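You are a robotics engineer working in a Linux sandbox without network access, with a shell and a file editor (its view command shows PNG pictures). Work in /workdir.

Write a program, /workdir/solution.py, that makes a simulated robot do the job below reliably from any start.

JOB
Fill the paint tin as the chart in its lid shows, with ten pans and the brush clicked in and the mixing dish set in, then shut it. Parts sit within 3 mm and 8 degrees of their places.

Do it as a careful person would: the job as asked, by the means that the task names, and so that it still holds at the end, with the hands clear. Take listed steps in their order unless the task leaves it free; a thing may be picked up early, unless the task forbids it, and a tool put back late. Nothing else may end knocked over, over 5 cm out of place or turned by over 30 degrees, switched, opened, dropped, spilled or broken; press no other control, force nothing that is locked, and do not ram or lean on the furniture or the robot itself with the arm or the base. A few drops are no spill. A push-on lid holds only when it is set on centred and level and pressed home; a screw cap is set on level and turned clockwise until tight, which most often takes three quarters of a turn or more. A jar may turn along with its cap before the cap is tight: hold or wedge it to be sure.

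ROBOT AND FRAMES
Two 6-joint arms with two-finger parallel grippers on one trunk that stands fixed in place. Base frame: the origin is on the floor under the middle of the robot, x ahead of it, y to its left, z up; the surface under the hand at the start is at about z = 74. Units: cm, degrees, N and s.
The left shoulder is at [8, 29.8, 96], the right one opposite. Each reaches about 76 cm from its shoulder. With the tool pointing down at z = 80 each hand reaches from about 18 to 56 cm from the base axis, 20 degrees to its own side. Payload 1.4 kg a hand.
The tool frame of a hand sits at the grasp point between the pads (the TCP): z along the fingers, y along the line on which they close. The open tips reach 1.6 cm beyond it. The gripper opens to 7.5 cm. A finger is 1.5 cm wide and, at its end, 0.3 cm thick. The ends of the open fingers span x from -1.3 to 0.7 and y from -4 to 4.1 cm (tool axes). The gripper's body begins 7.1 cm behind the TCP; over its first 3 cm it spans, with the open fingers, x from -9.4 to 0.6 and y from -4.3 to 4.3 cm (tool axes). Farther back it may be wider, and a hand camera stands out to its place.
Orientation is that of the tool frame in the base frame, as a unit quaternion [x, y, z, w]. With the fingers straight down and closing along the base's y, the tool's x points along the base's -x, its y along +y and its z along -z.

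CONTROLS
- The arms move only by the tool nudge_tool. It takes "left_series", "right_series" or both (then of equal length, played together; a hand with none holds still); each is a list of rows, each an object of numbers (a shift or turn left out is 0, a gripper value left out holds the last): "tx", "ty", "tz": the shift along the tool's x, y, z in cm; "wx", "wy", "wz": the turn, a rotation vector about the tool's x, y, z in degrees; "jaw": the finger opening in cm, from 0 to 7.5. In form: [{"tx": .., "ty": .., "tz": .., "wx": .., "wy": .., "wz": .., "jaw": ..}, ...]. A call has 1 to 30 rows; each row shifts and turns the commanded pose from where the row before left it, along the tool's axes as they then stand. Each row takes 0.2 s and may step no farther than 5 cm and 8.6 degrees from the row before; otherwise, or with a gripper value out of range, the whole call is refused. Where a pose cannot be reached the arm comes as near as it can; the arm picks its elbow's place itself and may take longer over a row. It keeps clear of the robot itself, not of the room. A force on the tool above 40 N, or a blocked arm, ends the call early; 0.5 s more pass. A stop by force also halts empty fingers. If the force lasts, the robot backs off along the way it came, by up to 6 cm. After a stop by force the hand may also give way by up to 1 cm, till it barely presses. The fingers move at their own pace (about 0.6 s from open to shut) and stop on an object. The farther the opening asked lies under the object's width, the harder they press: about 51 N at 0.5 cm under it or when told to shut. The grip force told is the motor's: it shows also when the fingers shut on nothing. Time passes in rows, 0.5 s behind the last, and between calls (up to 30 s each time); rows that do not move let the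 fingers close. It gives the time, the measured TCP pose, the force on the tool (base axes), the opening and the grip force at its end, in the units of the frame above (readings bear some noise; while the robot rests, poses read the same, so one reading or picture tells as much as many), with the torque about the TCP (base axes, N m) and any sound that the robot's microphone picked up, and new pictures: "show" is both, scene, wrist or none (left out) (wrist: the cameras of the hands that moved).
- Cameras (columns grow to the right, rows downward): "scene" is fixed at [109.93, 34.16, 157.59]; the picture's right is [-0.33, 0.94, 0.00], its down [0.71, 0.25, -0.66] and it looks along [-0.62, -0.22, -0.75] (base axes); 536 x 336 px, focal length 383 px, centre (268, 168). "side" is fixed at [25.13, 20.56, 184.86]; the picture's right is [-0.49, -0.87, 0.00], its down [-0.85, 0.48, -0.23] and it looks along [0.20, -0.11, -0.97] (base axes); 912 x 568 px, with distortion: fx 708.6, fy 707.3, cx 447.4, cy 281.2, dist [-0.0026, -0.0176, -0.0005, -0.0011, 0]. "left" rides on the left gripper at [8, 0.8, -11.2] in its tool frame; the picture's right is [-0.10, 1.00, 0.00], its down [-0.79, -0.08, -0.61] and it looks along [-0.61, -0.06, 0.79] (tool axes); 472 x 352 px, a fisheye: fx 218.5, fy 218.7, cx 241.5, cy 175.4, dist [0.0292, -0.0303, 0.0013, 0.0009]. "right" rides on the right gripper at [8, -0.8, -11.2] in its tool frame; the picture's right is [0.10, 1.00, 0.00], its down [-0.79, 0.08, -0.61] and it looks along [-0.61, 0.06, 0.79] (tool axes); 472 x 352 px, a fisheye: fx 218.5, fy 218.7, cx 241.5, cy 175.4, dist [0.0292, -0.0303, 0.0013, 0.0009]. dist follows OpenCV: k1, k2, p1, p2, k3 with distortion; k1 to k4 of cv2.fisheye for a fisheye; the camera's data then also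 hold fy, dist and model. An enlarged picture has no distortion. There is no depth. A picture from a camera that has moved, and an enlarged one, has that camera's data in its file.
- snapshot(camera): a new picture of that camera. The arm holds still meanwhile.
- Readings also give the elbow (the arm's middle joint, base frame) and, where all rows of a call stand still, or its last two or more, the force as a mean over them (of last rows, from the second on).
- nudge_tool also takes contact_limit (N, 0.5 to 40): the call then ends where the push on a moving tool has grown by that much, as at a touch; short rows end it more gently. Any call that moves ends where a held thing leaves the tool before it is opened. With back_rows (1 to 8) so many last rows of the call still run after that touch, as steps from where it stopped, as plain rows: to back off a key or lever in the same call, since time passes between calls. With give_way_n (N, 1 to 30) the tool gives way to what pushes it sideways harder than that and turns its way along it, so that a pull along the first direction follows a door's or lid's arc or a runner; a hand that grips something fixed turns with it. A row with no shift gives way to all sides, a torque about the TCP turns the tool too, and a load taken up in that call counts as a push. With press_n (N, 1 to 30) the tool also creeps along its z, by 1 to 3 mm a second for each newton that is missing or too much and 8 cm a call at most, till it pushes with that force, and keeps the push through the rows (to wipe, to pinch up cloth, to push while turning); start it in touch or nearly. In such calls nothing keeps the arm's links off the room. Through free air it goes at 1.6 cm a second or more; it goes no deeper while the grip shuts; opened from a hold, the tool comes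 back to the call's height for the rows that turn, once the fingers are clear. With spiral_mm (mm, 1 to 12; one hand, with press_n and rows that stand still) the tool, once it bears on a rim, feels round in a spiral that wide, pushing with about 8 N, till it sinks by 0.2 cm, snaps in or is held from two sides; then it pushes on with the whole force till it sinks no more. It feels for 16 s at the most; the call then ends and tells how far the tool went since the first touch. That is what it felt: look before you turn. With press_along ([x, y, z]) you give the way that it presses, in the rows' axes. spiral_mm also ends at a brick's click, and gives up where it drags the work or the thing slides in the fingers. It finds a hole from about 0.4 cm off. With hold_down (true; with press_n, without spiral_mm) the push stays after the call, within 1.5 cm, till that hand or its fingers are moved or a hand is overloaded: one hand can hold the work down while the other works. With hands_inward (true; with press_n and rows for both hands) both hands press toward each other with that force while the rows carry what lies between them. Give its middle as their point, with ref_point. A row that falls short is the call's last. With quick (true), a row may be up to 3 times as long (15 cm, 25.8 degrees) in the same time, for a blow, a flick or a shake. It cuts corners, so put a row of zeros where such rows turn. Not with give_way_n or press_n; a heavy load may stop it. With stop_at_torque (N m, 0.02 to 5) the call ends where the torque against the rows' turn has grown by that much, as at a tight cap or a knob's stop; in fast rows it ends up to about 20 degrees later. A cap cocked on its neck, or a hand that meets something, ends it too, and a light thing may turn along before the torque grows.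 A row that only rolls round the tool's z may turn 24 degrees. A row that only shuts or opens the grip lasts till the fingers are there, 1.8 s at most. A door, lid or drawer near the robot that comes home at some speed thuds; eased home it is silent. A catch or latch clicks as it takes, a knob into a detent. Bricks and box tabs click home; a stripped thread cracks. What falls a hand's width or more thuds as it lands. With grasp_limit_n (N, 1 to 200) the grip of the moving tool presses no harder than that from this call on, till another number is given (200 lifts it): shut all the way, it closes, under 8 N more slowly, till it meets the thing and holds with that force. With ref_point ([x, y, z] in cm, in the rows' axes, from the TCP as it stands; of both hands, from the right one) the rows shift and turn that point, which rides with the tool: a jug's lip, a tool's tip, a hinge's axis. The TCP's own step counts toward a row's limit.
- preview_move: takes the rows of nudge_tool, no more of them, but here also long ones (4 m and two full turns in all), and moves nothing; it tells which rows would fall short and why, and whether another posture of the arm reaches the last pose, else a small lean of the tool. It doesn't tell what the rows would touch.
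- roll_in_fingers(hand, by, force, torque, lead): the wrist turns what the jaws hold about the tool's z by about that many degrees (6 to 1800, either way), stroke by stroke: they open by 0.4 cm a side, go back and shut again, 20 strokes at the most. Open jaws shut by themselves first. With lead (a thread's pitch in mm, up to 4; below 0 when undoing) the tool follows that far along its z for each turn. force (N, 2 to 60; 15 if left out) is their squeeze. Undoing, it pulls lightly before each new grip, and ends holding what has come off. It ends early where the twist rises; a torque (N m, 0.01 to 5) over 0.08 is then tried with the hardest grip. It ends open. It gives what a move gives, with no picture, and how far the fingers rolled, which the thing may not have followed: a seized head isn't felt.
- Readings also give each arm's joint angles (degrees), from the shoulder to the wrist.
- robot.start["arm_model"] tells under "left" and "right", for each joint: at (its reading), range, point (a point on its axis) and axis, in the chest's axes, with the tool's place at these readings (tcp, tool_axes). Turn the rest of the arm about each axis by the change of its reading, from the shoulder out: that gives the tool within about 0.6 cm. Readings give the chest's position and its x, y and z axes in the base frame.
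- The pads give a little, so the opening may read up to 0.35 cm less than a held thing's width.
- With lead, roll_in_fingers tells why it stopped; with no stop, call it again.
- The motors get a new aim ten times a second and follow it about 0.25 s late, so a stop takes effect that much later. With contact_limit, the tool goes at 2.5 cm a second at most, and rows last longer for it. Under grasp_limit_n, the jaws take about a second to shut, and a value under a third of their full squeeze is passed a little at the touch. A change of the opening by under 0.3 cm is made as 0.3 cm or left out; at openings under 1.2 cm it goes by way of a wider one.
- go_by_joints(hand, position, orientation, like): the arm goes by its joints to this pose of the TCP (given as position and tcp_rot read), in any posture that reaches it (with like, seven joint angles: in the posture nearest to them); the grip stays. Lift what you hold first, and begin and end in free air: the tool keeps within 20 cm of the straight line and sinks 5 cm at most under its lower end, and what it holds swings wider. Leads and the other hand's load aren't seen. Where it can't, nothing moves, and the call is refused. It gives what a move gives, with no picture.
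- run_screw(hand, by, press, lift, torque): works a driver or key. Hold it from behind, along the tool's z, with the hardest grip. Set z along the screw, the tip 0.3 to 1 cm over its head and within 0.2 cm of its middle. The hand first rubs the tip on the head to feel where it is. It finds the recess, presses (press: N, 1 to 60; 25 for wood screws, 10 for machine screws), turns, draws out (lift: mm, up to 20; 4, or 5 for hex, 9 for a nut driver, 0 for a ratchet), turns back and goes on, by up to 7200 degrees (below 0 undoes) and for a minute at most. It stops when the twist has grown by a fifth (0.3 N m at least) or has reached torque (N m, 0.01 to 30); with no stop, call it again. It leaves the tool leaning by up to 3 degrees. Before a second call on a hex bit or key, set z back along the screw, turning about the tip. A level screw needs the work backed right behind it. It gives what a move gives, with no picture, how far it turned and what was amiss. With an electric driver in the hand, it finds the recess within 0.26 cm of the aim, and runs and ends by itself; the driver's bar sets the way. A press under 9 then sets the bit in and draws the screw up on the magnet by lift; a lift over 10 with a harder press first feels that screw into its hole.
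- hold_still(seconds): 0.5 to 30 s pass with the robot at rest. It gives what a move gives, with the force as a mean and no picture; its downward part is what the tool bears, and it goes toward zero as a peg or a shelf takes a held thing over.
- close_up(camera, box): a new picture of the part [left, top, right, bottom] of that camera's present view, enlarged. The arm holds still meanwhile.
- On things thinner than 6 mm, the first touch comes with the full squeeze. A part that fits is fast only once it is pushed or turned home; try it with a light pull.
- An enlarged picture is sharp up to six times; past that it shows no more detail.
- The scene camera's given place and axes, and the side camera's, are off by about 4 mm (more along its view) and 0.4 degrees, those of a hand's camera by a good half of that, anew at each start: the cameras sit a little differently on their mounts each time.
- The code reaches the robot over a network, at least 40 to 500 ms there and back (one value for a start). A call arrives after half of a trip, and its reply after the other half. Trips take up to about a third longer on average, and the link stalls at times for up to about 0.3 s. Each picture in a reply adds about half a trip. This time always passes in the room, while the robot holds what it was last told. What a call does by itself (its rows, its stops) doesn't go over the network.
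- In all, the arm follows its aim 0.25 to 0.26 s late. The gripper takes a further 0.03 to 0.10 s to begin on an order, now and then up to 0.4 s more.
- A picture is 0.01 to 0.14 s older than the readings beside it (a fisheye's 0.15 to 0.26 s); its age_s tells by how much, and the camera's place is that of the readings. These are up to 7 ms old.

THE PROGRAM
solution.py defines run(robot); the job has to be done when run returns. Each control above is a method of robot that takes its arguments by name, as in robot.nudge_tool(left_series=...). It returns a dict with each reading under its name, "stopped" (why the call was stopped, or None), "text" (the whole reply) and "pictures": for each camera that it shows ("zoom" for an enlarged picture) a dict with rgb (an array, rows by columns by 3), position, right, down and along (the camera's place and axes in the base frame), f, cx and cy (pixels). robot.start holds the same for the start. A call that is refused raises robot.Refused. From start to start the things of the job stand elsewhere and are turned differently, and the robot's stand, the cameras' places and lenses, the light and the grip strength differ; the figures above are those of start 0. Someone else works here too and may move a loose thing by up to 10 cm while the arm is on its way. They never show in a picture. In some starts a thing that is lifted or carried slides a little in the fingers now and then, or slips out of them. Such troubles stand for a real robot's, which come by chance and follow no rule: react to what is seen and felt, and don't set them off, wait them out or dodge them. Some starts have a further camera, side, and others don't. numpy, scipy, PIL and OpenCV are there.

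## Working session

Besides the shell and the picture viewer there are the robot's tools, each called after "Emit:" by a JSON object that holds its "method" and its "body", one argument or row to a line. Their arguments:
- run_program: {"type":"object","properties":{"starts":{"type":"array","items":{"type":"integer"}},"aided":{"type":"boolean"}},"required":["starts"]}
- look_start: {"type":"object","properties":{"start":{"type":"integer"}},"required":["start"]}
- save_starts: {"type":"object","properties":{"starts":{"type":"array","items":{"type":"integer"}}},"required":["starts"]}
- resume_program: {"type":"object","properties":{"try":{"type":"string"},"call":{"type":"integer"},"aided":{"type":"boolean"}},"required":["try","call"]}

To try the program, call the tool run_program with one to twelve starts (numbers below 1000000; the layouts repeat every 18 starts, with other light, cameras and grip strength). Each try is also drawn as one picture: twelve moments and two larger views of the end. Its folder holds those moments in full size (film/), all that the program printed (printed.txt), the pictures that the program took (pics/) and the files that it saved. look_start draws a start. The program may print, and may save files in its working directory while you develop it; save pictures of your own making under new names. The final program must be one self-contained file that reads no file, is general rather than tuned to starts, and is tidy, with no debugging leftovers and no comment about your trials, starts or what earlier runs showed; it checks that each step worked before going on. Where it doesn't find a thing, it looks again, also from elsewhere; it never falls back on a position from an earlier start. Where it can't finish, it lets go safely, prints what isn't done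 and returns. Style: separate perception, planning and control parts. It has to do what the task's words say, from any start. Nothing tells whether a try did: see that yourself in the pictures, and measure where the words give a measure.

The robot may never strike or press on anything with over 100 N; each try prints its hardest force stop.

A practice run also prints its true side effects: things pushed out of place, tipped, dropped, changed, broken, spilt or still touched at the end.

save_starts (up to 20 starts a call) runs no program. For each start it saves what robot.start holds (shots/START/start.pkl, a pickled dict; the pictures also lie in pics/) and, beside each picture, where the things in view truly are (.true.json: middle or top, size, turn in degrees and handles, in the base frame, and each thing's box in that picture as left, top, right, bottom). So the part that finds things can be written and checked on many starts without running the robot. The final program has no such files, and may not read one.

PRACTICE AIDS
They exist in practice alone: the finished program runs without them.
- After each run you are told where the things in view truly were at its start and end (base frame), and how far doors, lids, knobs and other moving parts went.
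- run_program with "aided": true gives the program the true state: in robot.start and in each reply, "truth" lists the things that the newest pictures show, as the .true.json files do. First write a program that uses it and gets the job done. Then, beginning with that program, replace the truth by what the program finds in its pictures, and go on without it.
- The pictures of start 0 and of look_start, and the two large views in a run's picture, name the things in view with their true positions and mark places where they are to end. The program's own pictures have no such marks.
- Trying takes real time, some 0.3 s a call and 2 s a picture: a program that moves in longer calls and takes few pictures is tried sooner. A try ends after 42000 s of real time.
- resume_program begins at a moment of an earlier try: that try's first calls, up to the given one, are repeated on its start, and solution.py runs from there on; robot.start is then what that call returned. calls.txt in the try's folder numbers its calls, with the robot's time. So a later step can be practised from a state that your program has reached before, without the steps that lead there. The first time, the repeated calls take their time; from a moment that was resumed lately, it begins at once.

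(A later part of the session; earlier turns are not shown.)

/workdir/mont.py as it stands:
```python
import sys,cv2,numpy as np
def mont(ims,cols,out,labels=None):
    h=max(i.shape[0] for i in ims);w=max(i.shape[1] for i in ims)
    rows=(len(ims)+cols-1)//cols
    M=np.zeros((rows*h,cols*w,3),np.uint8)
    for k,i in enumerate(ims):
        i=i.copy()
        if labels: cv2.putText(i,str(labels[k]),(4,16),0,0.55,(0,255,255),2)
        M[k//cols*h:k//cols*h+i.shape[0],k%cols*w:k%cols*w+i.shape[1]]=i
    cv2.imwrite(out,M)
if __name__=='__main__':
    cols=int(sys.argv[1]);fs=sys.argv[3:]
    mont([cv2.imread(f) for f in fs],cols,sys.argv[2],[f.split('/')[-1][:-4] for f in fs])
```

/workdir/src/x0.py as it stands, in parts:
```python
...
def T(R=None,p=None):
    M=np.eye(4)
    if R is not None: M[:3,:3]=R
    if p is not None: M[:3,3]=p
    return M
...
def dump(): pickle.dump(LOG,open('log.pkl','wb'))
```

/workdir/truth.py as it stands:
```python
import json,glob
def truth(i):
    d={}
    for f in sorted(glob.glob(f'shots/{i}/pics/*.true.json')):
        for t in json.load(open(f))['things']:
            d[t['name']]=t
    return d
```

View /workdir/v/m.png

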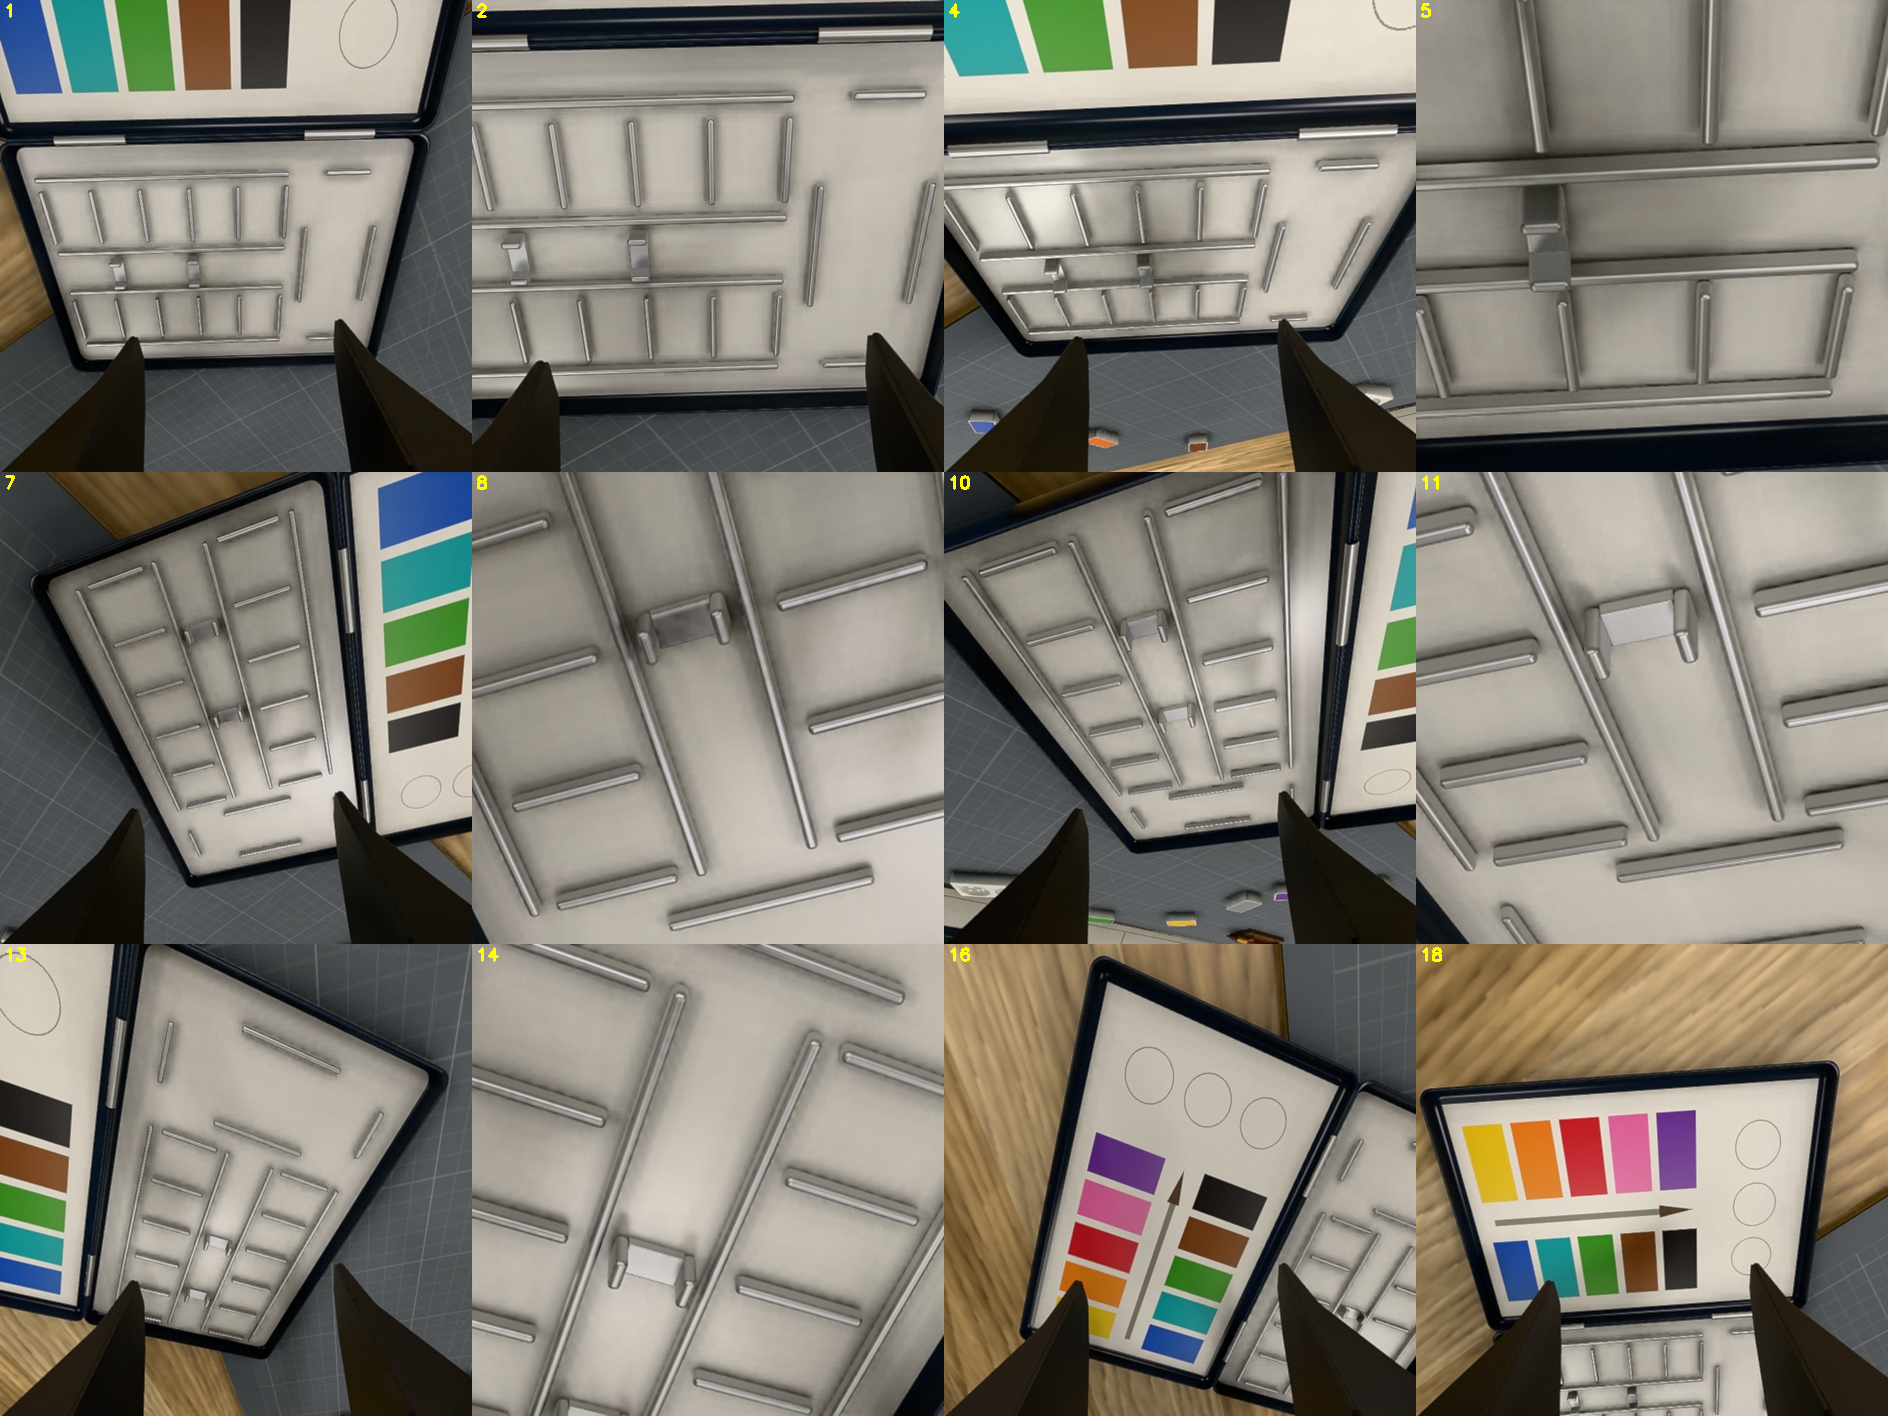

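View /workdir/v/m2.png

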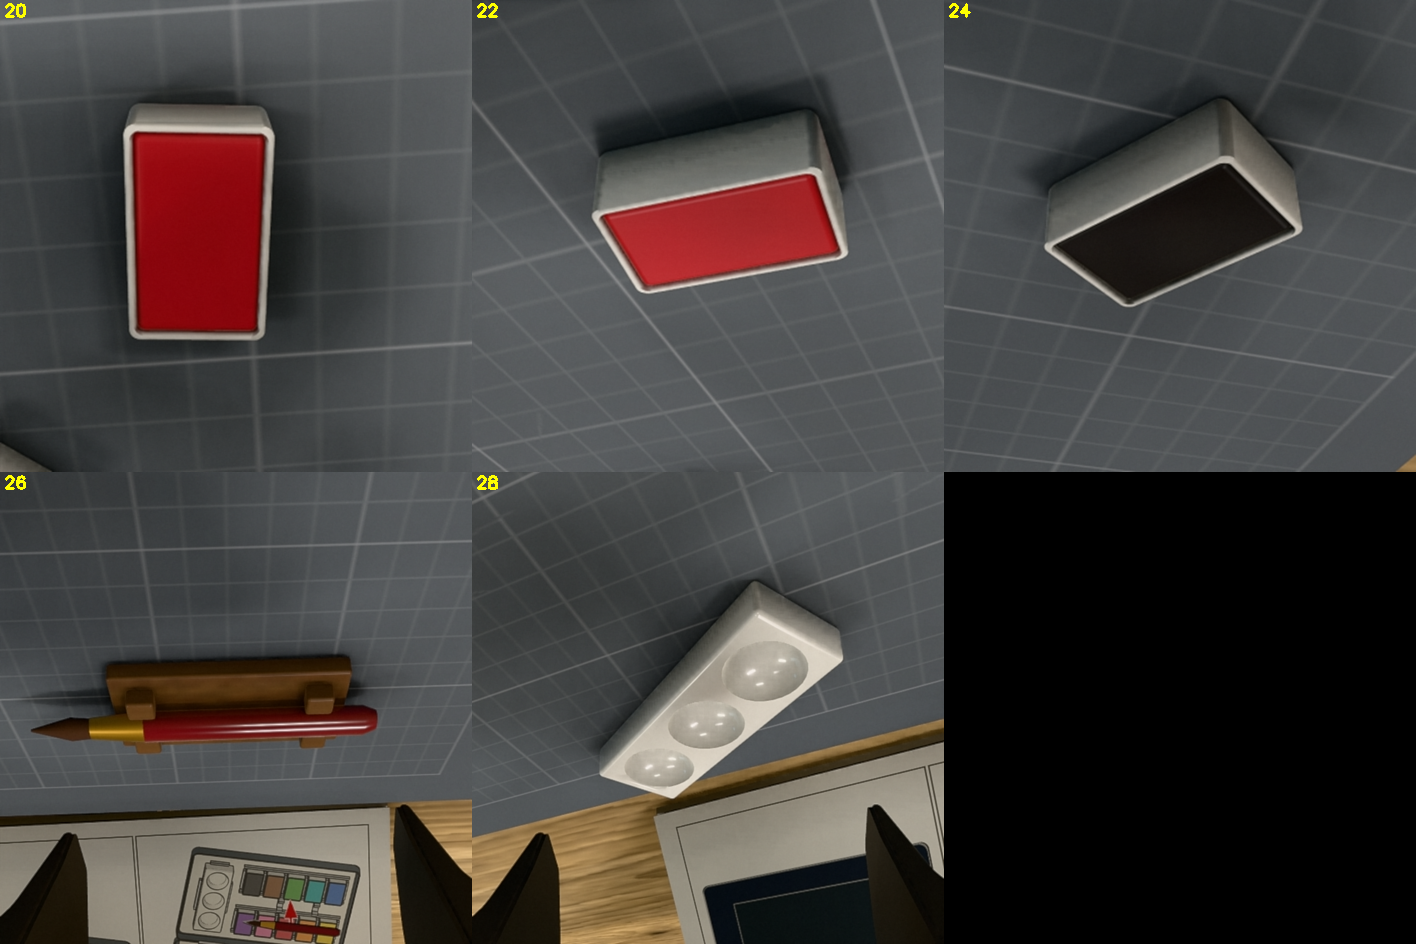

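```bash
cd /workdir && cat > src/a_geom.py <<'E'
import itertools

import cv2
import numpy as np
from scipy import ndimage
from scipy.optimize import least_squares
from scipy.spatial.transform import Rotation

# =============================================================================
# Geometry: poses are 4x4 matrices in cm, angles are in degrees
# =============================================================================

UP = np.array([0.0, 0.0, 1.0])


def pose(rotation=None, position=None):
    m = np.eye(4)
    if rotation is not None:
        m[:3, :3] = rotation
    if position is not None:
        m[:3, 3] = position
    return m


def shift(x=0.0, y=0.0, z=0.0):
    return pose(position=[x, y, z])


def turn(vector):
    """Rotation matrix of a rotation vector."""
    return cv2.Rodrigues(np.radians(np.asarray(vector, float)))[0]


def spin(x=0.0, y=0.0, z=0.0):
    return pose(turn([x, y, z]))


def turn_vector(rotation):
    return Rotation.from_matrix(rotation[:3, :3]).as_rotvec(degrees=True)


def inverse(m):
    return pose(m[:3, :3].T, -m[:3, :3].T @ m[:3, 3])


def apply(m, points):
    return np.asarray(points, float) @ m[:3, :3].T + m[:3, 3]


def moved(m, step):
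    """The pose after a small step (shift, turn) along its own axes."""
    return m @ pose(turn(step[3:6]), step[:3])


def step_between(a, b):
    """The step (shift, turn) along the axes of a that leads to b."""
    d = inverse(a) @ b
    return np.r_[d[:3, 3], turn_vector(d)]


def unit(v):
    v = np.asarray(v, float)
    return v / np.maximum(np.linalg.norm(v, axis=-1, keepdims=True), 1e-12)


def length(v):
    return float(np.linalg.norm(v))


def wrap(angle, period=360.0):
    return (angle + period / 2) % period - period / 2


def heading(v):
    return float(np.degrees(np.arctan2(v[1], v[0])))


def angle_between(a, b):
    return float(np.degrees(np.arccos(np.clip(unit(a) @ unit(b), -1, 1))))


class View:
    """A picture together with its camera's place and lens."""

    def __init__(self, picture):
        self.rgb = np.asarray(picture["rgb"])
        axes = np.column_stack([picture["right"], picture["down"], picture["along"]])
        u, _, vt = np.linalg.svd(axes)
        self.pose = pose(u @ vt, picture["position"])
        self.focal = np.array([picture["f"], picture.get("fy", picture["f"])], float)
        self.centre = np.array([picture["cx"], picture["cy"]], float) - 0.5
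        self.fisheye = picture.get("model") == "fisheye"
        self.dist = np.asarray(picture["dist"], float) if "dist" in picture else None
        self.size = np.array(self.rgb.shape[1::-1])

    @property
    def position(self):
        return self.pose[:3, 3]

    def project(self, points):
        """Pixels of points given in the base frame."""
        p = (np.asarray(points, float) - self.pose[:3, 3]) @ self.pose[:3, :3]
        if self.fisheye:
            r = np.maximum(np.hypot(p[..., 0], p[..., 1]), 1e-9)
            theta = np.arctan2(r, p[..., 2])
            t2, k = np.minimum(theta, 1.35) ** 2, self.dist
            bent = theta * (1 + t2 * (k[0] + t2 * (k[1] + t2 * (k[2] + t2 * k[3]))))
            flat = p[..., :2] * (bent / r)[..., None]
        else:
            flat = p[..., :2] / np.maximum(p[..., 2:], 1e-3)
            if self.dist is not None:
                k1, k2, p1, p2, k3 = self.dist
                x, y = flat[..., 0], flat[..., 1]
                r2 = np.minimum(x * x + y * y, 1.5)
                gain = 1 + r2 * (k1 + r2 * (k2 + r2 * k3))
                flat = np.stack([x * gain + 2 * p1 * x * y + p2 * (r2 + 2 * x * x),
                                 y * gain + p1 * (r2 + 2 * y * y) + 2 * p2 * x * y], -1)
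        return flat * self.focal + self.centre

    def rays(self, pixels):
        """Unit directions in the base frame through the given pixels."""
        pixels = np.asarray(pixels, float)
        flat = ((pixels - self.centre) / self.focal).reshape(-1, 2)
        if self.fisheye:
            bent = np.maximum(np.linalg.norm(flat, axis=1), 1e-9)
            theta, k = bent.copy(), self.dist
            for _ in range(8):
                t2 = np.minimum(theta, 1.35) ** 2
                theta = bent / (1 + t2 * (k[0] + t2 * (k[1] + t2 * (k[2] + t2 * k[3]))))
            local = np.column_stack([flat * (np.sin(theta) / bent)[:, None], np.cos(theta)])
        else:
            if self.dist is not None:
                flat = cv2.undistortPoints(flat[:, None], np.eye(3), self.dist)[:, 0]
            local = unit(np.column_stack([flat, np.ones(len(flat))]))
        return (local @ self.pose[:3, :3].T).reshape(pixels.shape[:-1] + (3,))

    def onto_plane(self, pixels, plane):
        """Where the rays through the pixels meet the xy plane of a pose."""
        rays = self.rays(pixels)
        normal = plane[:3, 2]
        reach = (plane[:3, 3] - self.position) @ normal / (rays @ normal)
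        return self.position + rays * reach[..., None]

    def shows(self, pixels, margin=2.0):
        inside = np.all((pixels >= margin) & (pixels <= self.size - 1 - margin), axis=-1)
        if self.fisheye:
            inside &= np.linalg.norm(pixels - self.centre, axis=-1) < 1.0 * self.focal[0]
        return inside

    def colours(self, pixels):
        """Interpolated colours at the given pixels."""
        pixels = np.asarray(pixels, np.float32)
        flat = pixels.reshape(-1, 2)
        out = [ndimage.map_coordinates(self.rgb[..., c], flat.T[::-1], np.float32, 1, "nearest")
               for c in range(3)]
        return np.stack(out, -1).reshape(pixels.shape[:-1] + (3,))

    def plan_view(self, plane, x_range, y_range, cell):
        """The xy plane of a pose redrawn to scale (columns: x, rows: y), and where it is seen."""
        xs = np.arange(x_range[0], x_range[1], cell)
        ys = np.arange(y_range[0], y_range[1], cell)
        grid = np.stack([*np.meshgrid(xs, ys), np.zeros((len(ys), len(xs)))], -1)
        pixels = self.project(apply(plane, grid)).astype(np.float32)
        image = cv2.remap(self.rgb, pixels[..., 0], pixels[..., 1], cv2.INTER_LINEAR)
        return image, self.shows(pixels)

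E
cat > dev.py <<'E'
import sys,pickle,json,glob
for f in sorted(glob.glob('/workdir/src/[a-w]_*.py')): exec(compile(open(f).read(),f,'exec'))
from mont import mont
from truth import truth
np.set_printoptions(precision=3,suppress=True,linewidth=200)
def loadpic(f):
    d=json.load(open(f[:-4]+'.json')); d['rgb']=cv2.imread(f)[:,:,::-1].copy(); return d
def save(name,rgb): cv2.imwrite('/workdir/v/'+name+'.png',np.ascontiguousarray(rgb[:,:,::-1]))
E
cat > t1.py <<'E'
from dev import *
v=View(loadpic('runs/002_start0/pics/004_zoom.png'))
Tt=pose(turn([0,0,58]),[43.9,14.4,74.8])
im,_=v.plan_view(Tt@shift(z=0.5),(-10,10),(-7,7),0.0125)
im=im[::-1].copy()
for x in range(-9,10):
    cv2.line(im,(int((x+10)*80),0),(int((x+10)*80),12),(255,255,0),1); cv2.putText(im,str(x),(int((x+10)*80)-6,28),0,.5,(255,255,0),1)
for y in range(-6,7):
    cv2.line(im,(0,int((7-y)*80)),(12,int((7-y)*80)),(255,255,0),1); cv2.putText(im,str(y),(14,int((7-y)*80)+4),0,.5,(255,255,0),1)
save('m',im)
E
python3 t1.py
```

```text
(no output)
```

View /workdir/v/m.png

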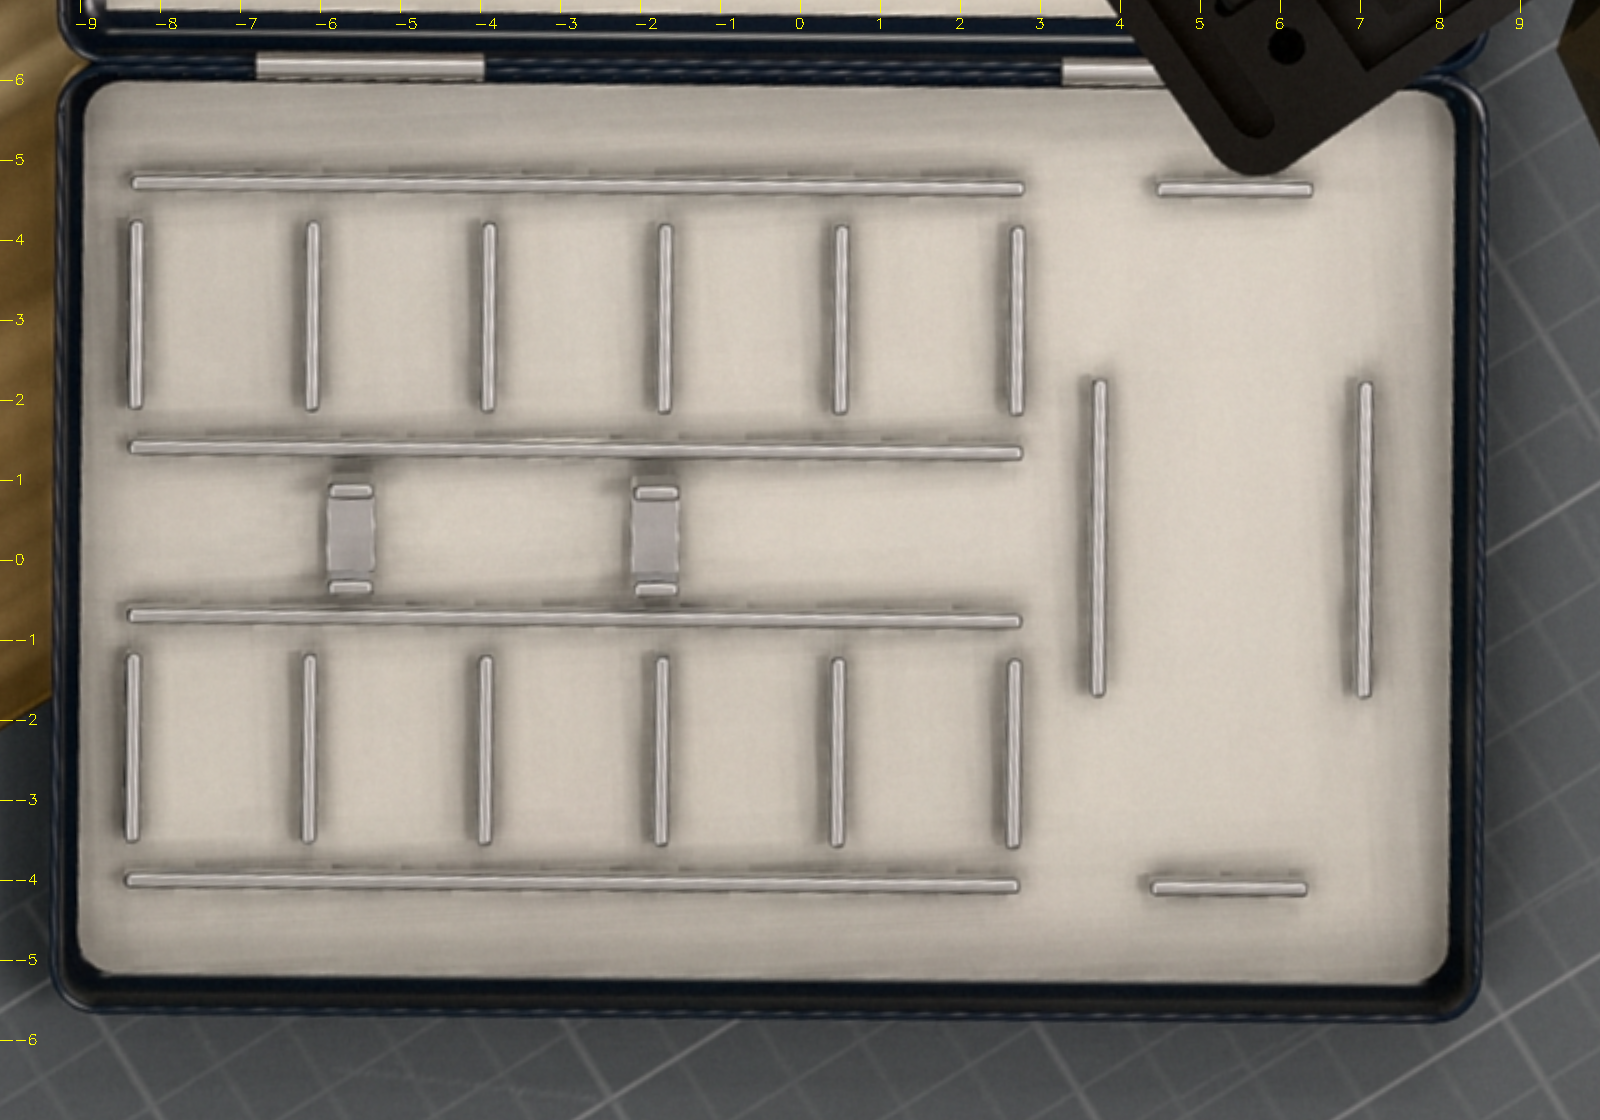

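```bash
cd /workdir
cat > t2.py <<'E'
from dev import *
L=pickle.load(open('runs/004_start0/log.pkl','rb'))
Tt=pose(turn([0,0,58]),[43.9,14.4,74.8])
ims=[]
for i in (0,6,12,17):
    v=View(L[i]['pic'])
    im,_=v.plan_view(Tt@shift(z=0.2),(-12,12),(-9,21),0.06)
    ims.append(im[::-1,:,::-1])
mont(ims,4,'v/m.png')
E
python3 t2.py
```

```text
(no output)
```

View /workdir/v/m.png

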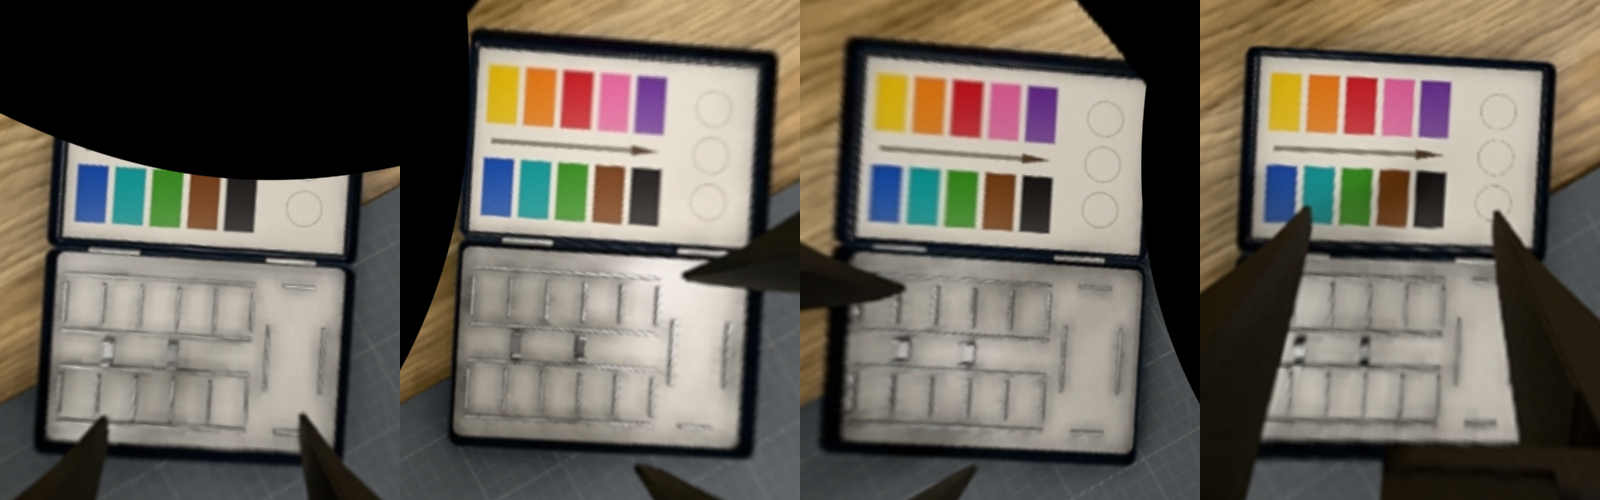

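```bash
cd /workdir && cat > src/b_edges.py <<'E'
# =============================================================================
# Perception: fitting the edges of a known shape to pictures
# =============================================================================


class Edges:
    """Points along a model's edges, each with its tangent and the way to its whiter side."""

    def __init__(self, rows=None):
        self.rows = np.zeros((0, 10)) if rows is None else rows

    def add(self, start, end, whiter, count, weight=1.0):
        start, end = np.asarray(start, float), np.asarray(end, float)
        rows = np.empty((count, 10))
        rows[:, :3] = start + np.outer((np.arange(count) + 0.5) / count, end - start)
        rows[:, 3:6], rows[:, 6:9], rows[:, 9] = unit(end - start), whiter, weight
        self.rows = np.vstack([self.rows, rows])

    def placed(self, m):
        rows = self.rows.copy()
        rows[:, :3] = apply(m, rows[:, :3])
        rows[:, 3:6] = rows[:, 3:6] @ m[:3, :3].T
        rows[:, 6:9] = rows[:, 6:9] @ m[:3, :3].T
        return Edges(rows)

    def only(self, keep):
        return Edges(self.rows[keep])

    def __add__(self, other):
        return Edges(np.vstack([self.rows, other.rows]))

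    @property
    def points(self):
        return self.rows[:, :3]


def rectangle_sides(centre, half_x, half_y, trim):
    """Start, end and outward direction of the four sides of a level rectangle."""
    centre = np.asarray(centre, float)
    for sign in (-1, 1):
        out = np.array([sign, 0.0, 0.0])
        run = np.array([0.0, half_y - trim, 0.0])
        yield centre + out * half_x - run, centre + out * half_x + run, out
        out = np.array([0.0, sign, 0.0])
        run = np.array([half_x - trim, 0.0, 0.0])
        yield centre + out * half_y - run, centre + out * half_y + run, out


def hidden_by_box(points, eye, box_pose, half):
    """Which points a box (pose of its middle, half sizes) hides from the eye."""
    back = inverse(box_pose)
    start = apply(back, eye)
    run = apply(back, points) - start
    run = np.where(np.abs(run) < 1e-9, 1e-9, run)
    a, b = (-np.asarray(half) - start) / run, (np.asarray(half) - start) / run
    enter, leave = np.minimum(a, b).max(-1), np.maximum(a, b).min(-1)
    return (enter < leave) & (enter < 1) & (leave > 0)


def search_edges(view, pixels, normals, reach):
    """Along each normal, the offset and contrast of the best step up in whiteness."""
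    offsets = np.arange(-reach - 3, reach + 3.01, 0.5)
    spots = pixels[:, None] + normals[:, None] * offsets[:, None]
    side = np.column_stack([-normals[:, 1], normals[:, 0]])[:, None]
    profile = sum(view.sample(view.whiteness, spots + side * k) for k in (-1, 0, 1)) / 3
    slope = ndimage.gaussian_filter1d(profile, 1.3, axis=1, order=1, mode="nearest")
    peak = np.zeros(slope.shape, bool)
    peak[:, 6:-6] = (slope[:, 6:-6] >= slope[:, 5:-7]) & (slope[:, 6:-6] > slope[:, 7:-5])
    score = np.where(peak, slope * np.exp(-0.5 * (offsets / reach) ** 2), -1.0)
    rows, best = np.arange(len(pixels)), np.clip(score.argmax(1), 6, len(offsets) - 7)
    a, b, c = (slope[rows, best + k] for k in (-1, 0, 1))
    fine = np.clip(0.5 * (a - c) / np.minimum(a - 2 * b + c, -1e-6), -1, 1)
    dark, light = profile[rows, best - 3], profile[rows, best + 3]
    contrast = np.where(score[rows, best] > 0, (light - dark) / (light + dark + 30), 0.0)
    return offsets[best] + 0.5 * fine, contrast


def match_edges(view, edges, reach):
    """Which edge points are in sight, where the picture has them, their normals and weights."""
    pixels = view.project(edges.points)
    tangents = unit(view.project(edges.points + 0.01 * edges.rows[:, 3:6]) - pixels)
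    normals = np.column_stack([-tangents[:, 1], tangents[:, 0]])
    whiter = view.project(edges.points + 0.01 * edges.rows[:, 6:9]) - pixels
    normals *= np.where(np.sum(normals * whiter, 1) < 0, -1.0, 1.0)[:, None]
    seen = view.shows(pixels, 4) & ~view.covered(pixels) & (edges.rows[:, 9] > 0)
    if not seen.any():
        return seen, np.zeros((0, 2)), np.zeros((0, 2)), np.zeros(0)
    offsets, contrast = search_edges(view, pixels[seen], normals[seen], reach)
    weights = np.clip((contrast - 0.04) / 0.1, 0, 1) * edges.rows[seen, 9]
    return seen, pixels[seen] + normals[seen] * offsets[:, None], normals[seen], weights


class Fit:
    """The outcome of fit_edges."""

    def __init__(self, model_pose, extra, share, count, covariance):
        self.pose, self.extra, self.share, self.count = model_pose, extra, share, count
        self.covariance = covariance

    def doubt(self, point=(0.0, 0.0, 0.0)):
        """The standard deviation, in cm, of the place of a point of the model."""
        x, y, z = point
        lever = np.radians([[0, z, -y], [-z, 0, x], [y, -x, 0]])
        jacobian = np.hstack([np.eye(3), lever])
        return float(np.sqrt(np.trace(jacobian @ self.covariance[:6, :6] @ jacobian.T)))


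def fit_edges(views, model, guess, spread, reaches, extra=()):
    """Refine a model's pose, and its further parameters, on its edges in the views.

    model(eye, extra) gives the Edges seen from eye, in the model's frame. spread holds how far
    shift, turn and extra may stray from the guess; reaches the search widths, in cm.
    """
    spread, extra = np.asarray(spread, float), np.asarray(extra, float)
    x = np.zeros(len(spread))
    for reach in reaches:
        current = moved(guess, x)
        matches = []
        for view in views:
            eye = apply(inverse(current), view.position)
            edges = model(eye, extra + x[6:])
            scale = view.focal[0] / length(eye - edges.points.mean(0))
            width = max(reach * scale, 1.5)
            seen, spots, normals, weights = match_edges(view, edges.placed(current), width)
            points = edges.points[seen]
            drifts = [model(eye, extra + x[6:] + 0.01 * e).points[seen] - points
                      for e in np.eye(len(extra))]
            drifts = np.reshape(drifts, (len(extra), len(points), 3)) / 0.01
            matches.append((view, points, drifts, spots, normals, weights, width))
        base = x[6:].copy()

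        def misses(x):
            m = moved(guess, x)
            return np.concatenate([
                np.sum((view.project(apply(m, points + np.tensordot(x[6:] - base, drifts, 1)))
                        - spots) * normals, 1)
                for view, points, drifts, spots, normals, _, _ in matches])

        weights = np.concatenate([m[5] for m in matches])
        widths = np.concatenate([np.full(len(m[5]), m[6]) for m in matches])
        miss = misses(x)
        jacobian = np.column_stack([(misses(x + 1e-3 * e) - miss) / 1e-3 for e in np.eye(len(x))])
        step = np.zeros(len(x))
        for softness in (0.6, 0.4, 0.3, 0.3):
            noise = softness * widths
            w = weights / (1 + ((miss + jacobian @ step) / noise) ** 2) ** 2 / noise ** 2
            normal = jacobian.T @ (jacobian * w[:, None]) + np.diag(spread ** -2)
            step = -np.linalg.solve(normal, jacobian.T @ (w * miss) + x / spread ** 2)
        x = x + step
    agree = (np.abs(misses(x)) < np.maximum(0.9, 0.4 * widths)) & (weights > 0.1)
    return Fit(moved(guess, x), extra + x[6:], agree.sum() / max(len(agree), 1), int(agree.sum()),
               np.linalg.inv(normal))

E
python3 - <<'E'
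s=open('/workdir/src/a_geom.py').read()
s=s.replace('''        self.size = np.array(self.rgb.shape[1::-1])
''','''        self.size = np.array(self.rgb.shape[1::-1])
        self.whiteness = self.rgb.min(axis=2).astype(np.float32)
        self.cover = np.zeros(self.rgb.shape[:2], np.uint8)
''')
a=s.index('    def colours(self'); b=s.index('    def plan_view')
s=s[:a]+'''    @staticmethod
    def sample(image, pixels):
        """Interpolated values of a one-channel image at the given pixels."""
        at = np.moveaxis(np.asarray(pixels, float), -1, 0)[::-1]
        return ndimage.map_coordinates(image, at, np.float32, 1, "nearest")

    def colours(self, pixels):
        return np.stack([self.sample(self.rgb[..., c], pixels) for c in range(3)], -1)

    def covered(self, pixels):
        """Which pixels are marked as hidden by the hand or by what it holds."""
        return self.sample(self.cover, pixels) > 0

'''+s[b:]
open('/workdir/src/a_geom.py','w').write(s)
E
cat > t3.py <<'E'
from dev import *
L=pickle.load(open('runs/004_start0/log.pkl','rb'))
Tt=pose(turn([0,0,58]),[43.9,14.4,74.8])
P0=dict(ix=8.6,iy=5.6,fz=0.2,rx=8.6,ry=5.6,cz=0.2,x0=-6.8,yc=11.8,pw=0.9,ph=1.7,row=2.75,px=8.4,py=5.4,lx=8.6,ly=5.6,bias=0.)
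RZ=1.3
def model(eye,P,mask_eye=None):
    e=Edges()
    for i in range(5):
        for s in (-1,1):
            for a,b,o in rectangle_sides([P['x0']+2.2*i,P['yc']+s*P['row'],P['cz']],P['pw'],P['ph'],0.25): e.add(a,b,o,6 if o[0] else 4)
    for cy,fl,rim in ((0,(P['ix'],P['iy'],P['fz']),(P['rx'],P['ry'])),(P['yc'],(P['px'],P['py'],P['cz']),(P['lx'],P['ly']))):
        for (a,b,o),(a2,b2,_) in zip(rectangle_sides([0,cy,fl[2]],fl[0],fl[1],0.8),rectangle_sides([0,cy,RZ],rim[0],rim[1],0.8)):
            h=(eye-a2)@o; k=h/(eye[2]-RZ)
            gap=(a2-a)@o
            near=k*(RZ-fl[2])>gap
            w=1.0 if abs(k*(RZ-fl[2])-gap)>0.08 else 0
            e.add(*((a2,b2) if near else (a,b)),-o,40 if o[0] else 60,w)
    return e
def template(cell):
    xs=np.arange(-9.5,9.5,cell);ys=np.arange(-6.5,18.3,cell);X,Y=np.meshgrid(xs,ys)
    t=np.full(X.shape,80.,np.float32)
    t[(abs(X)<8.9)&(Y>-5.9)&(Y<17.7)]=10
    t[(abs(X)<8.4)&(abs(Y)<5.4)]=160; t[(abs(X)<8.3)&(abs(Y-11.8)<5.3)]=190
    for i in range(5):
        for s in (-1,1): t[(abs(X+6.8-2.2*i)<.9)&(abs(Y-11.8-s*2.75)<1.7)]=30
    return t
def coarse(v,G):
    cell=.15;best=(-9,)
    t=template(cell)
    for yaw in range(-6,7,2):
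        Gy=G@shift(y=5.9)@spin(z=yaw)@shift(y=-5.9)
        im,ok=v.plan_view(Gy@shift(z=.3),(-12.5,12.5),(-9.5,21.3),cell)
        w=im.min(2).astype(np.float32); w=(w-w[ok].mean())*ok
        r=cv2.matchTemplate(w,t-t.mean(),cv2.TM_CCORR)
        _,m,_,loc=cv2.minMaxLoc(r)
        if m>best[0]: best=(m,Gy@shift(loc[0]*cell-3,loc[1]*cell-3))
    return best[1]
groups=[(0,1,2),(3,4,5),(6,7,8),(9,10,11),(12,13,14),(15,16),(17,18)]
G=[]
for g in groups:
    vs=[View(L[i]['pic']) for i in g]
    for v in vs:
        dark=(v.rgb.max(2)<60)&(v.rgb[...,2]<v.rgb[...,0])
        dark=cv2.morphologyEx(dark.astype(np.uint8),cv2.MORPH_OPEN,np.ones((5,5)))
        lab,n=ndimage.label(dark); keep=[k for k in np.unique(lab[-60:]) if k]
        v.cover=cv2.dilate(np.isin(lab,keep).astype(np.uint8),np.ones((13,13)))
    f=fit_edges(vs[:1],lambda e,x:model(e,P0),coarse(vs[0],Tt),[2,2,2,6,6,6],[.6,.5,.4,.3,.2,.15])
    f=fit_edges(vs,lambda e,x:model(e,P0),f.pose,[2,2,2,6,6,6],[.2,.15])
    print(step_between(Tt,f.pose),f.share,f.count)
    G.append([vs,f.pose])
keys=[k for k in P0 if k not in('x0',)]
keys=list(P0)
P=dict(P0)
for it,reach in enumerate((.2,.15,.1,.1,.08,.08)):
    M=[]
    for gi,(vs,Tg) in enumerate(G):
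        for v in vs:
            eye=apply(inverse(Tg),v.position); e=model(eye,P)
            seen,spots,nrm,w=match_edges(v,e.placed(Tg),max(1.5,reach*v.focal[0]/20))
            dr={k:(model(eye,{**P,k:P[k]+1e-4}).points[seen]-e.points[seen])/1e-4 for k in keys}
            M.append((gi,v,e.points[seen],dr,spots,nrm,w))
    def res(x):
        out=[]
        for gi,v,pts,dr,spots,nrm,w in M:
            q=pts+sum(dr[k]*x[j] for j,k in enumerate(keys))
            out.append((np.sum((v.project(apply(moved(G[gi][1],x[len(keys)+6*gi:][:6]),q))-spots)*nrm,1)-P['bias']-x[keys.index('bias')])*w)
        return np.concatenate(out+[x[:len(keys)]*.5])
    r=least_squares(res,np.zeros(len(keys)+6*len(G)),loss='cauchy',f_scale=.3)
    for j,k in enumerate(keys): P[k]+=r.x[j]
    for gi in range(len(G)): G[gi][1]=moved(G[gi][1],r.x[len(keys)+6*gi:][:6])
    print({k:round(float(v),3) for k,v in P.items()},np.median(abs(r.fun)))
k=0
for gi,v,pts,dr,spots,nrm,w in M:
    rr=r.fun[k:k+len(w)];k+=len(w)
    print(gi,round(v.focal[0]),len(w),(w>.5).sum(), np.round([np.median(abs(rr[w>.5])),np.median(rr[w>.5])],3) if len(w) else '')
pickle.dump((P,[g[1] for g in G],groups),open('v/cal.pkl','wb'))
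E
python3 t3.py
```

```text
[-0.186 -0.133  0.097 -0.283  1.386 -3.715] 0.885678391959799 705
[ 0.149 -0.309  0.072  0.306 -0.215 -3.526] 0.8108108108108109 480
[ 0.048  0.076  0.135  0.624  1.401 -3.296] 0.909221902017291 631
[ 0.092  0.205  0.036  2.31   0.62  -3.504] 0.847741935483871 657
[-0.437 -0.306 -0.008  0.125  1.5   -3.424] 0.8260292164674635 622
[-1.124 -0.033 -0.385  1.057  1.673 -3.385] 0.8223615464994776 787
[-0.721 -0.03  -0.087  0.742  1.972 -3.035] 0.9025270758122743 750
{'ix': 8.61, 'iy': 5.594, 'fz': 0.304, 'rx': 8.646, 'ry': 5.72, 'cz': 0.499, 'x0': -6.818, 'yc': 11.827, 'pw': 0.907, 'ph': 1.702, 'row': 2.703, 'px': 8.323, 'py': 5.315, 'lx': 9.791, 'ly': 5.548, 'bias': 0.21} 0.09844907708449083
{'ix': 8.608, 'iy': 5.594, 'fz': 0.344, 'rx': 8.695, 'ry': 5.819, 'cz': 0.534, 'x0': -6.817, 'yc': 11.824, 'pw': 0.907, 'ph': 1.701, 'row': 2.703, 'px': 8.323, 'py': 5.315, 'lx': 9.791, 'ly': 5.548, 'bias': 0.204} 0.09965130944674024
{'ix': 8.596, 'iy': 5.586, 'fz': 0.422, 'rx': 8.652, 'ry': 5.797, 'cz': 0.586, 'x0': -6.818, 'yc': 11.822, 'pw': 0.908, 'ph': 1.702, 'row': 2.702, 'px': 8.321, 'py': 5.314, 'lx': 9.791, 'ly': 5.548, 'bias': 0.216} 0.10887410652174456
{'ix': 8.597, 'iy': 5.585, 'fz': 0.419, 'rx': 8.671, 'ry': 5.798, 'cz': 0.583, 'x0': -6.817, 'yc': 11.821, 'pw': 0.908, 'ph': 1.702, 'row': 2.702, 'px': 8.32, 'py': 5.313, 'lx': 9.791, 'ly': 5.548, 'bias': 0.224} 0.10968546648150057
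{'ix': 8.594, 'iy': 5.584, 'fz': 0.424, 'rx': 8.668, 'ry': 5.796, 'cz': 0.585, 'x0': -6.818, 'yc': 11.821, 'pw': 0.908, 'ph': 1.702, 'row': 2.702, 'px': 8.32, 'py': 5.314, 'lx': 9.791, 'ly': 5.548, 'bias': 0.225} 0.10758035639446172
{'ix': 8.594, 'iy': 5.584, 'fz': 0.424, 'rx': 8.671, 'ry': 5.796, 'cz': 0.585, 'x0': -6.818, 'yc': 11.821, 'pw': 0.909, 'ph': 1.702, 'row': 2.702, 'px': 8.32, 'py': 5.314, 'lx': 9.791, 'ly': 5.548, 'bias': 0.225} 0.10752803713839568
0 218 350 342 [ 0.13  -0.003]
0 391 318 318 [0.101 0.011]
0 633 132 132 [ 0.106 -0.037]
1 218 316 303 [ 0.115 -0.011]
1 391 244 224 [0.095 0.022]
1 1183 34 34 [0.068 0.033]
2 218 556 556 [ 0.118 -0.024]
2 391 346 345 [0.07  0.017]
2 1183 2 2 [ 0.229 -0.229]
3 218 418 387 [ 0.104 -0.024]
3 391 223 198 [0.076 0.038]
3 1183 8 8 [ 0.164 -0.164]
4 218 490 490 [0.116 0.002]
4 391 293 293 [0.096 0.069]
4 1183 7 7 [ 0.244 -0.244]
5 218 511 480 [0.158 0.017]
5 391 452 439 [ 0.116 -0.014]
6 218 421 413 [ 0.161 -0.021]
6 391 409 399 [ 0.105 -0.012]
```

```bash
cd /workdir && sed -i 's/self.whiteness = self.rgb.min(axis=2).astype(np.float32)/self.whiteness = (self.rgb.min(axis=2).astype(np.float32) \/ 255) ** GAMMA/' src/a_geom.py && sed -i 's/^UP = np.array(\[0.0, 0.0, 1.0\])/UP = np.array([0.0, 0.0, 1.0])\nGAMMA = 2.0/' src/a_geom.py && python3 - <<'E'
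s=open('/workdir/src/b_edges.py').read()
s=s.replace("dark, light = profile[rows, best - 3], profile[rows, best + 3]","dark, light = (255 * profile[rows, best + k] ** (1 / GAMMA) for k in (-3, 3))")
open('/workdir/src/b_edges.py','w').write(s)
s=open('/workdir/t3.py').read()
s=s.replace("cz=0.2,","cz=0.36,rz=1.1,").replace("px=8.4,py=5.4","px=8.3,py=5.3").replace("row=2.75","row=2.7")
s=s.replace("    e=Edges()\n","    e=Edges();RZ=P['rz']\n")
s=s.replace("keys=list(P0)","keys=[k for k in P0 if k not in ('fz','rx','ry','lx','ly')]")
s+='''
ims=[]
for gi,vi in ((0,2),(1,2),(2,2),(3,2),(4,2),(3,1)):
    v=G[gi][0][vi];Tg=G[gi][1]; S=1.4
    im=cv2.resize(v.rgb,None,fx=S,fy=S,interpolation=cv2.INTER_CUBIC)
    def line(a,b,c):
        p=(v.project(apply(Tg,[a,b]))+.5)*S-.5
        cv2.line(im,tuple((p[0]*16).astype(int)),tuple((p[1]*16).astype(int)),c,1,cv2.LINE_AA,4)
    def dot(a,c):
        p=(v.project(apply(Tg,a))+.5)*S-.5
        cv2.circle(im,tuple((p*16).astype(int)),20,c,-1,cv2.LINE_AA,4)
    for z,c in ((.2,(0,0,255)),(.5,(255,0,0))):
        for s in (-1,1):
            for i in range(6):
                for y in (1.58,2.7,3.82): dot([-7.9+2.2*i,s*y,z],c)
            for y in (1.05,4.35):
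                for x in np.linspace(-7.9,3.1,11): dot([x,s*y,z],c)
            for y in (-1.92,0,1.92): dot([5.8+s*1.66,y,z],c)
    for x in (-5.2,-1.4):
        for s in (-1,1):
            for z,c in ((.2,(0,0,255)),(1.0,(0,255,0))):
                for d in (-.22,.22): dot([x+d,s*.6,z],c)
    ims.append(im[:,:,::-1])
mont(ims,3,'v/m.png')
'''
open('/workdir/t3.py','w').write(s)
E
python3 t3.py | sed -n '12,13p'
```

```text
{'ix': 8.595, 'iy': 5.586, 'fz': 0.2, 'rx': 8.6, 'ry': 5.6, 'cz': 0.374, 'rz': 0.609, 'x0': -6.811, 'yc': 11.811, 'pw': 0.902, 'ph': 1.692, 'row': 2.7, 'px': 8.32, 'py': 5.313, 'lx': 8.6, 'ly': 5.6, 'bias': -0.149} 0.12210174144291712
{'ix': 8.595, 'iy': 5.586, 'fz': 0.2, 'rx': 8.6, 'ry': 5.6, 'cz': 0.374, 'rz': 0.608, 'x0': -6.811, 'yc': 11.811, 'pw': 0.902, 'ph': 1.692, 'row': 2.7, 'px': 8.32, 'py': 5.313, 'lx': 8.6, 'ly': 5.6, 'bias': -0.149} 0.12207997946357846
```

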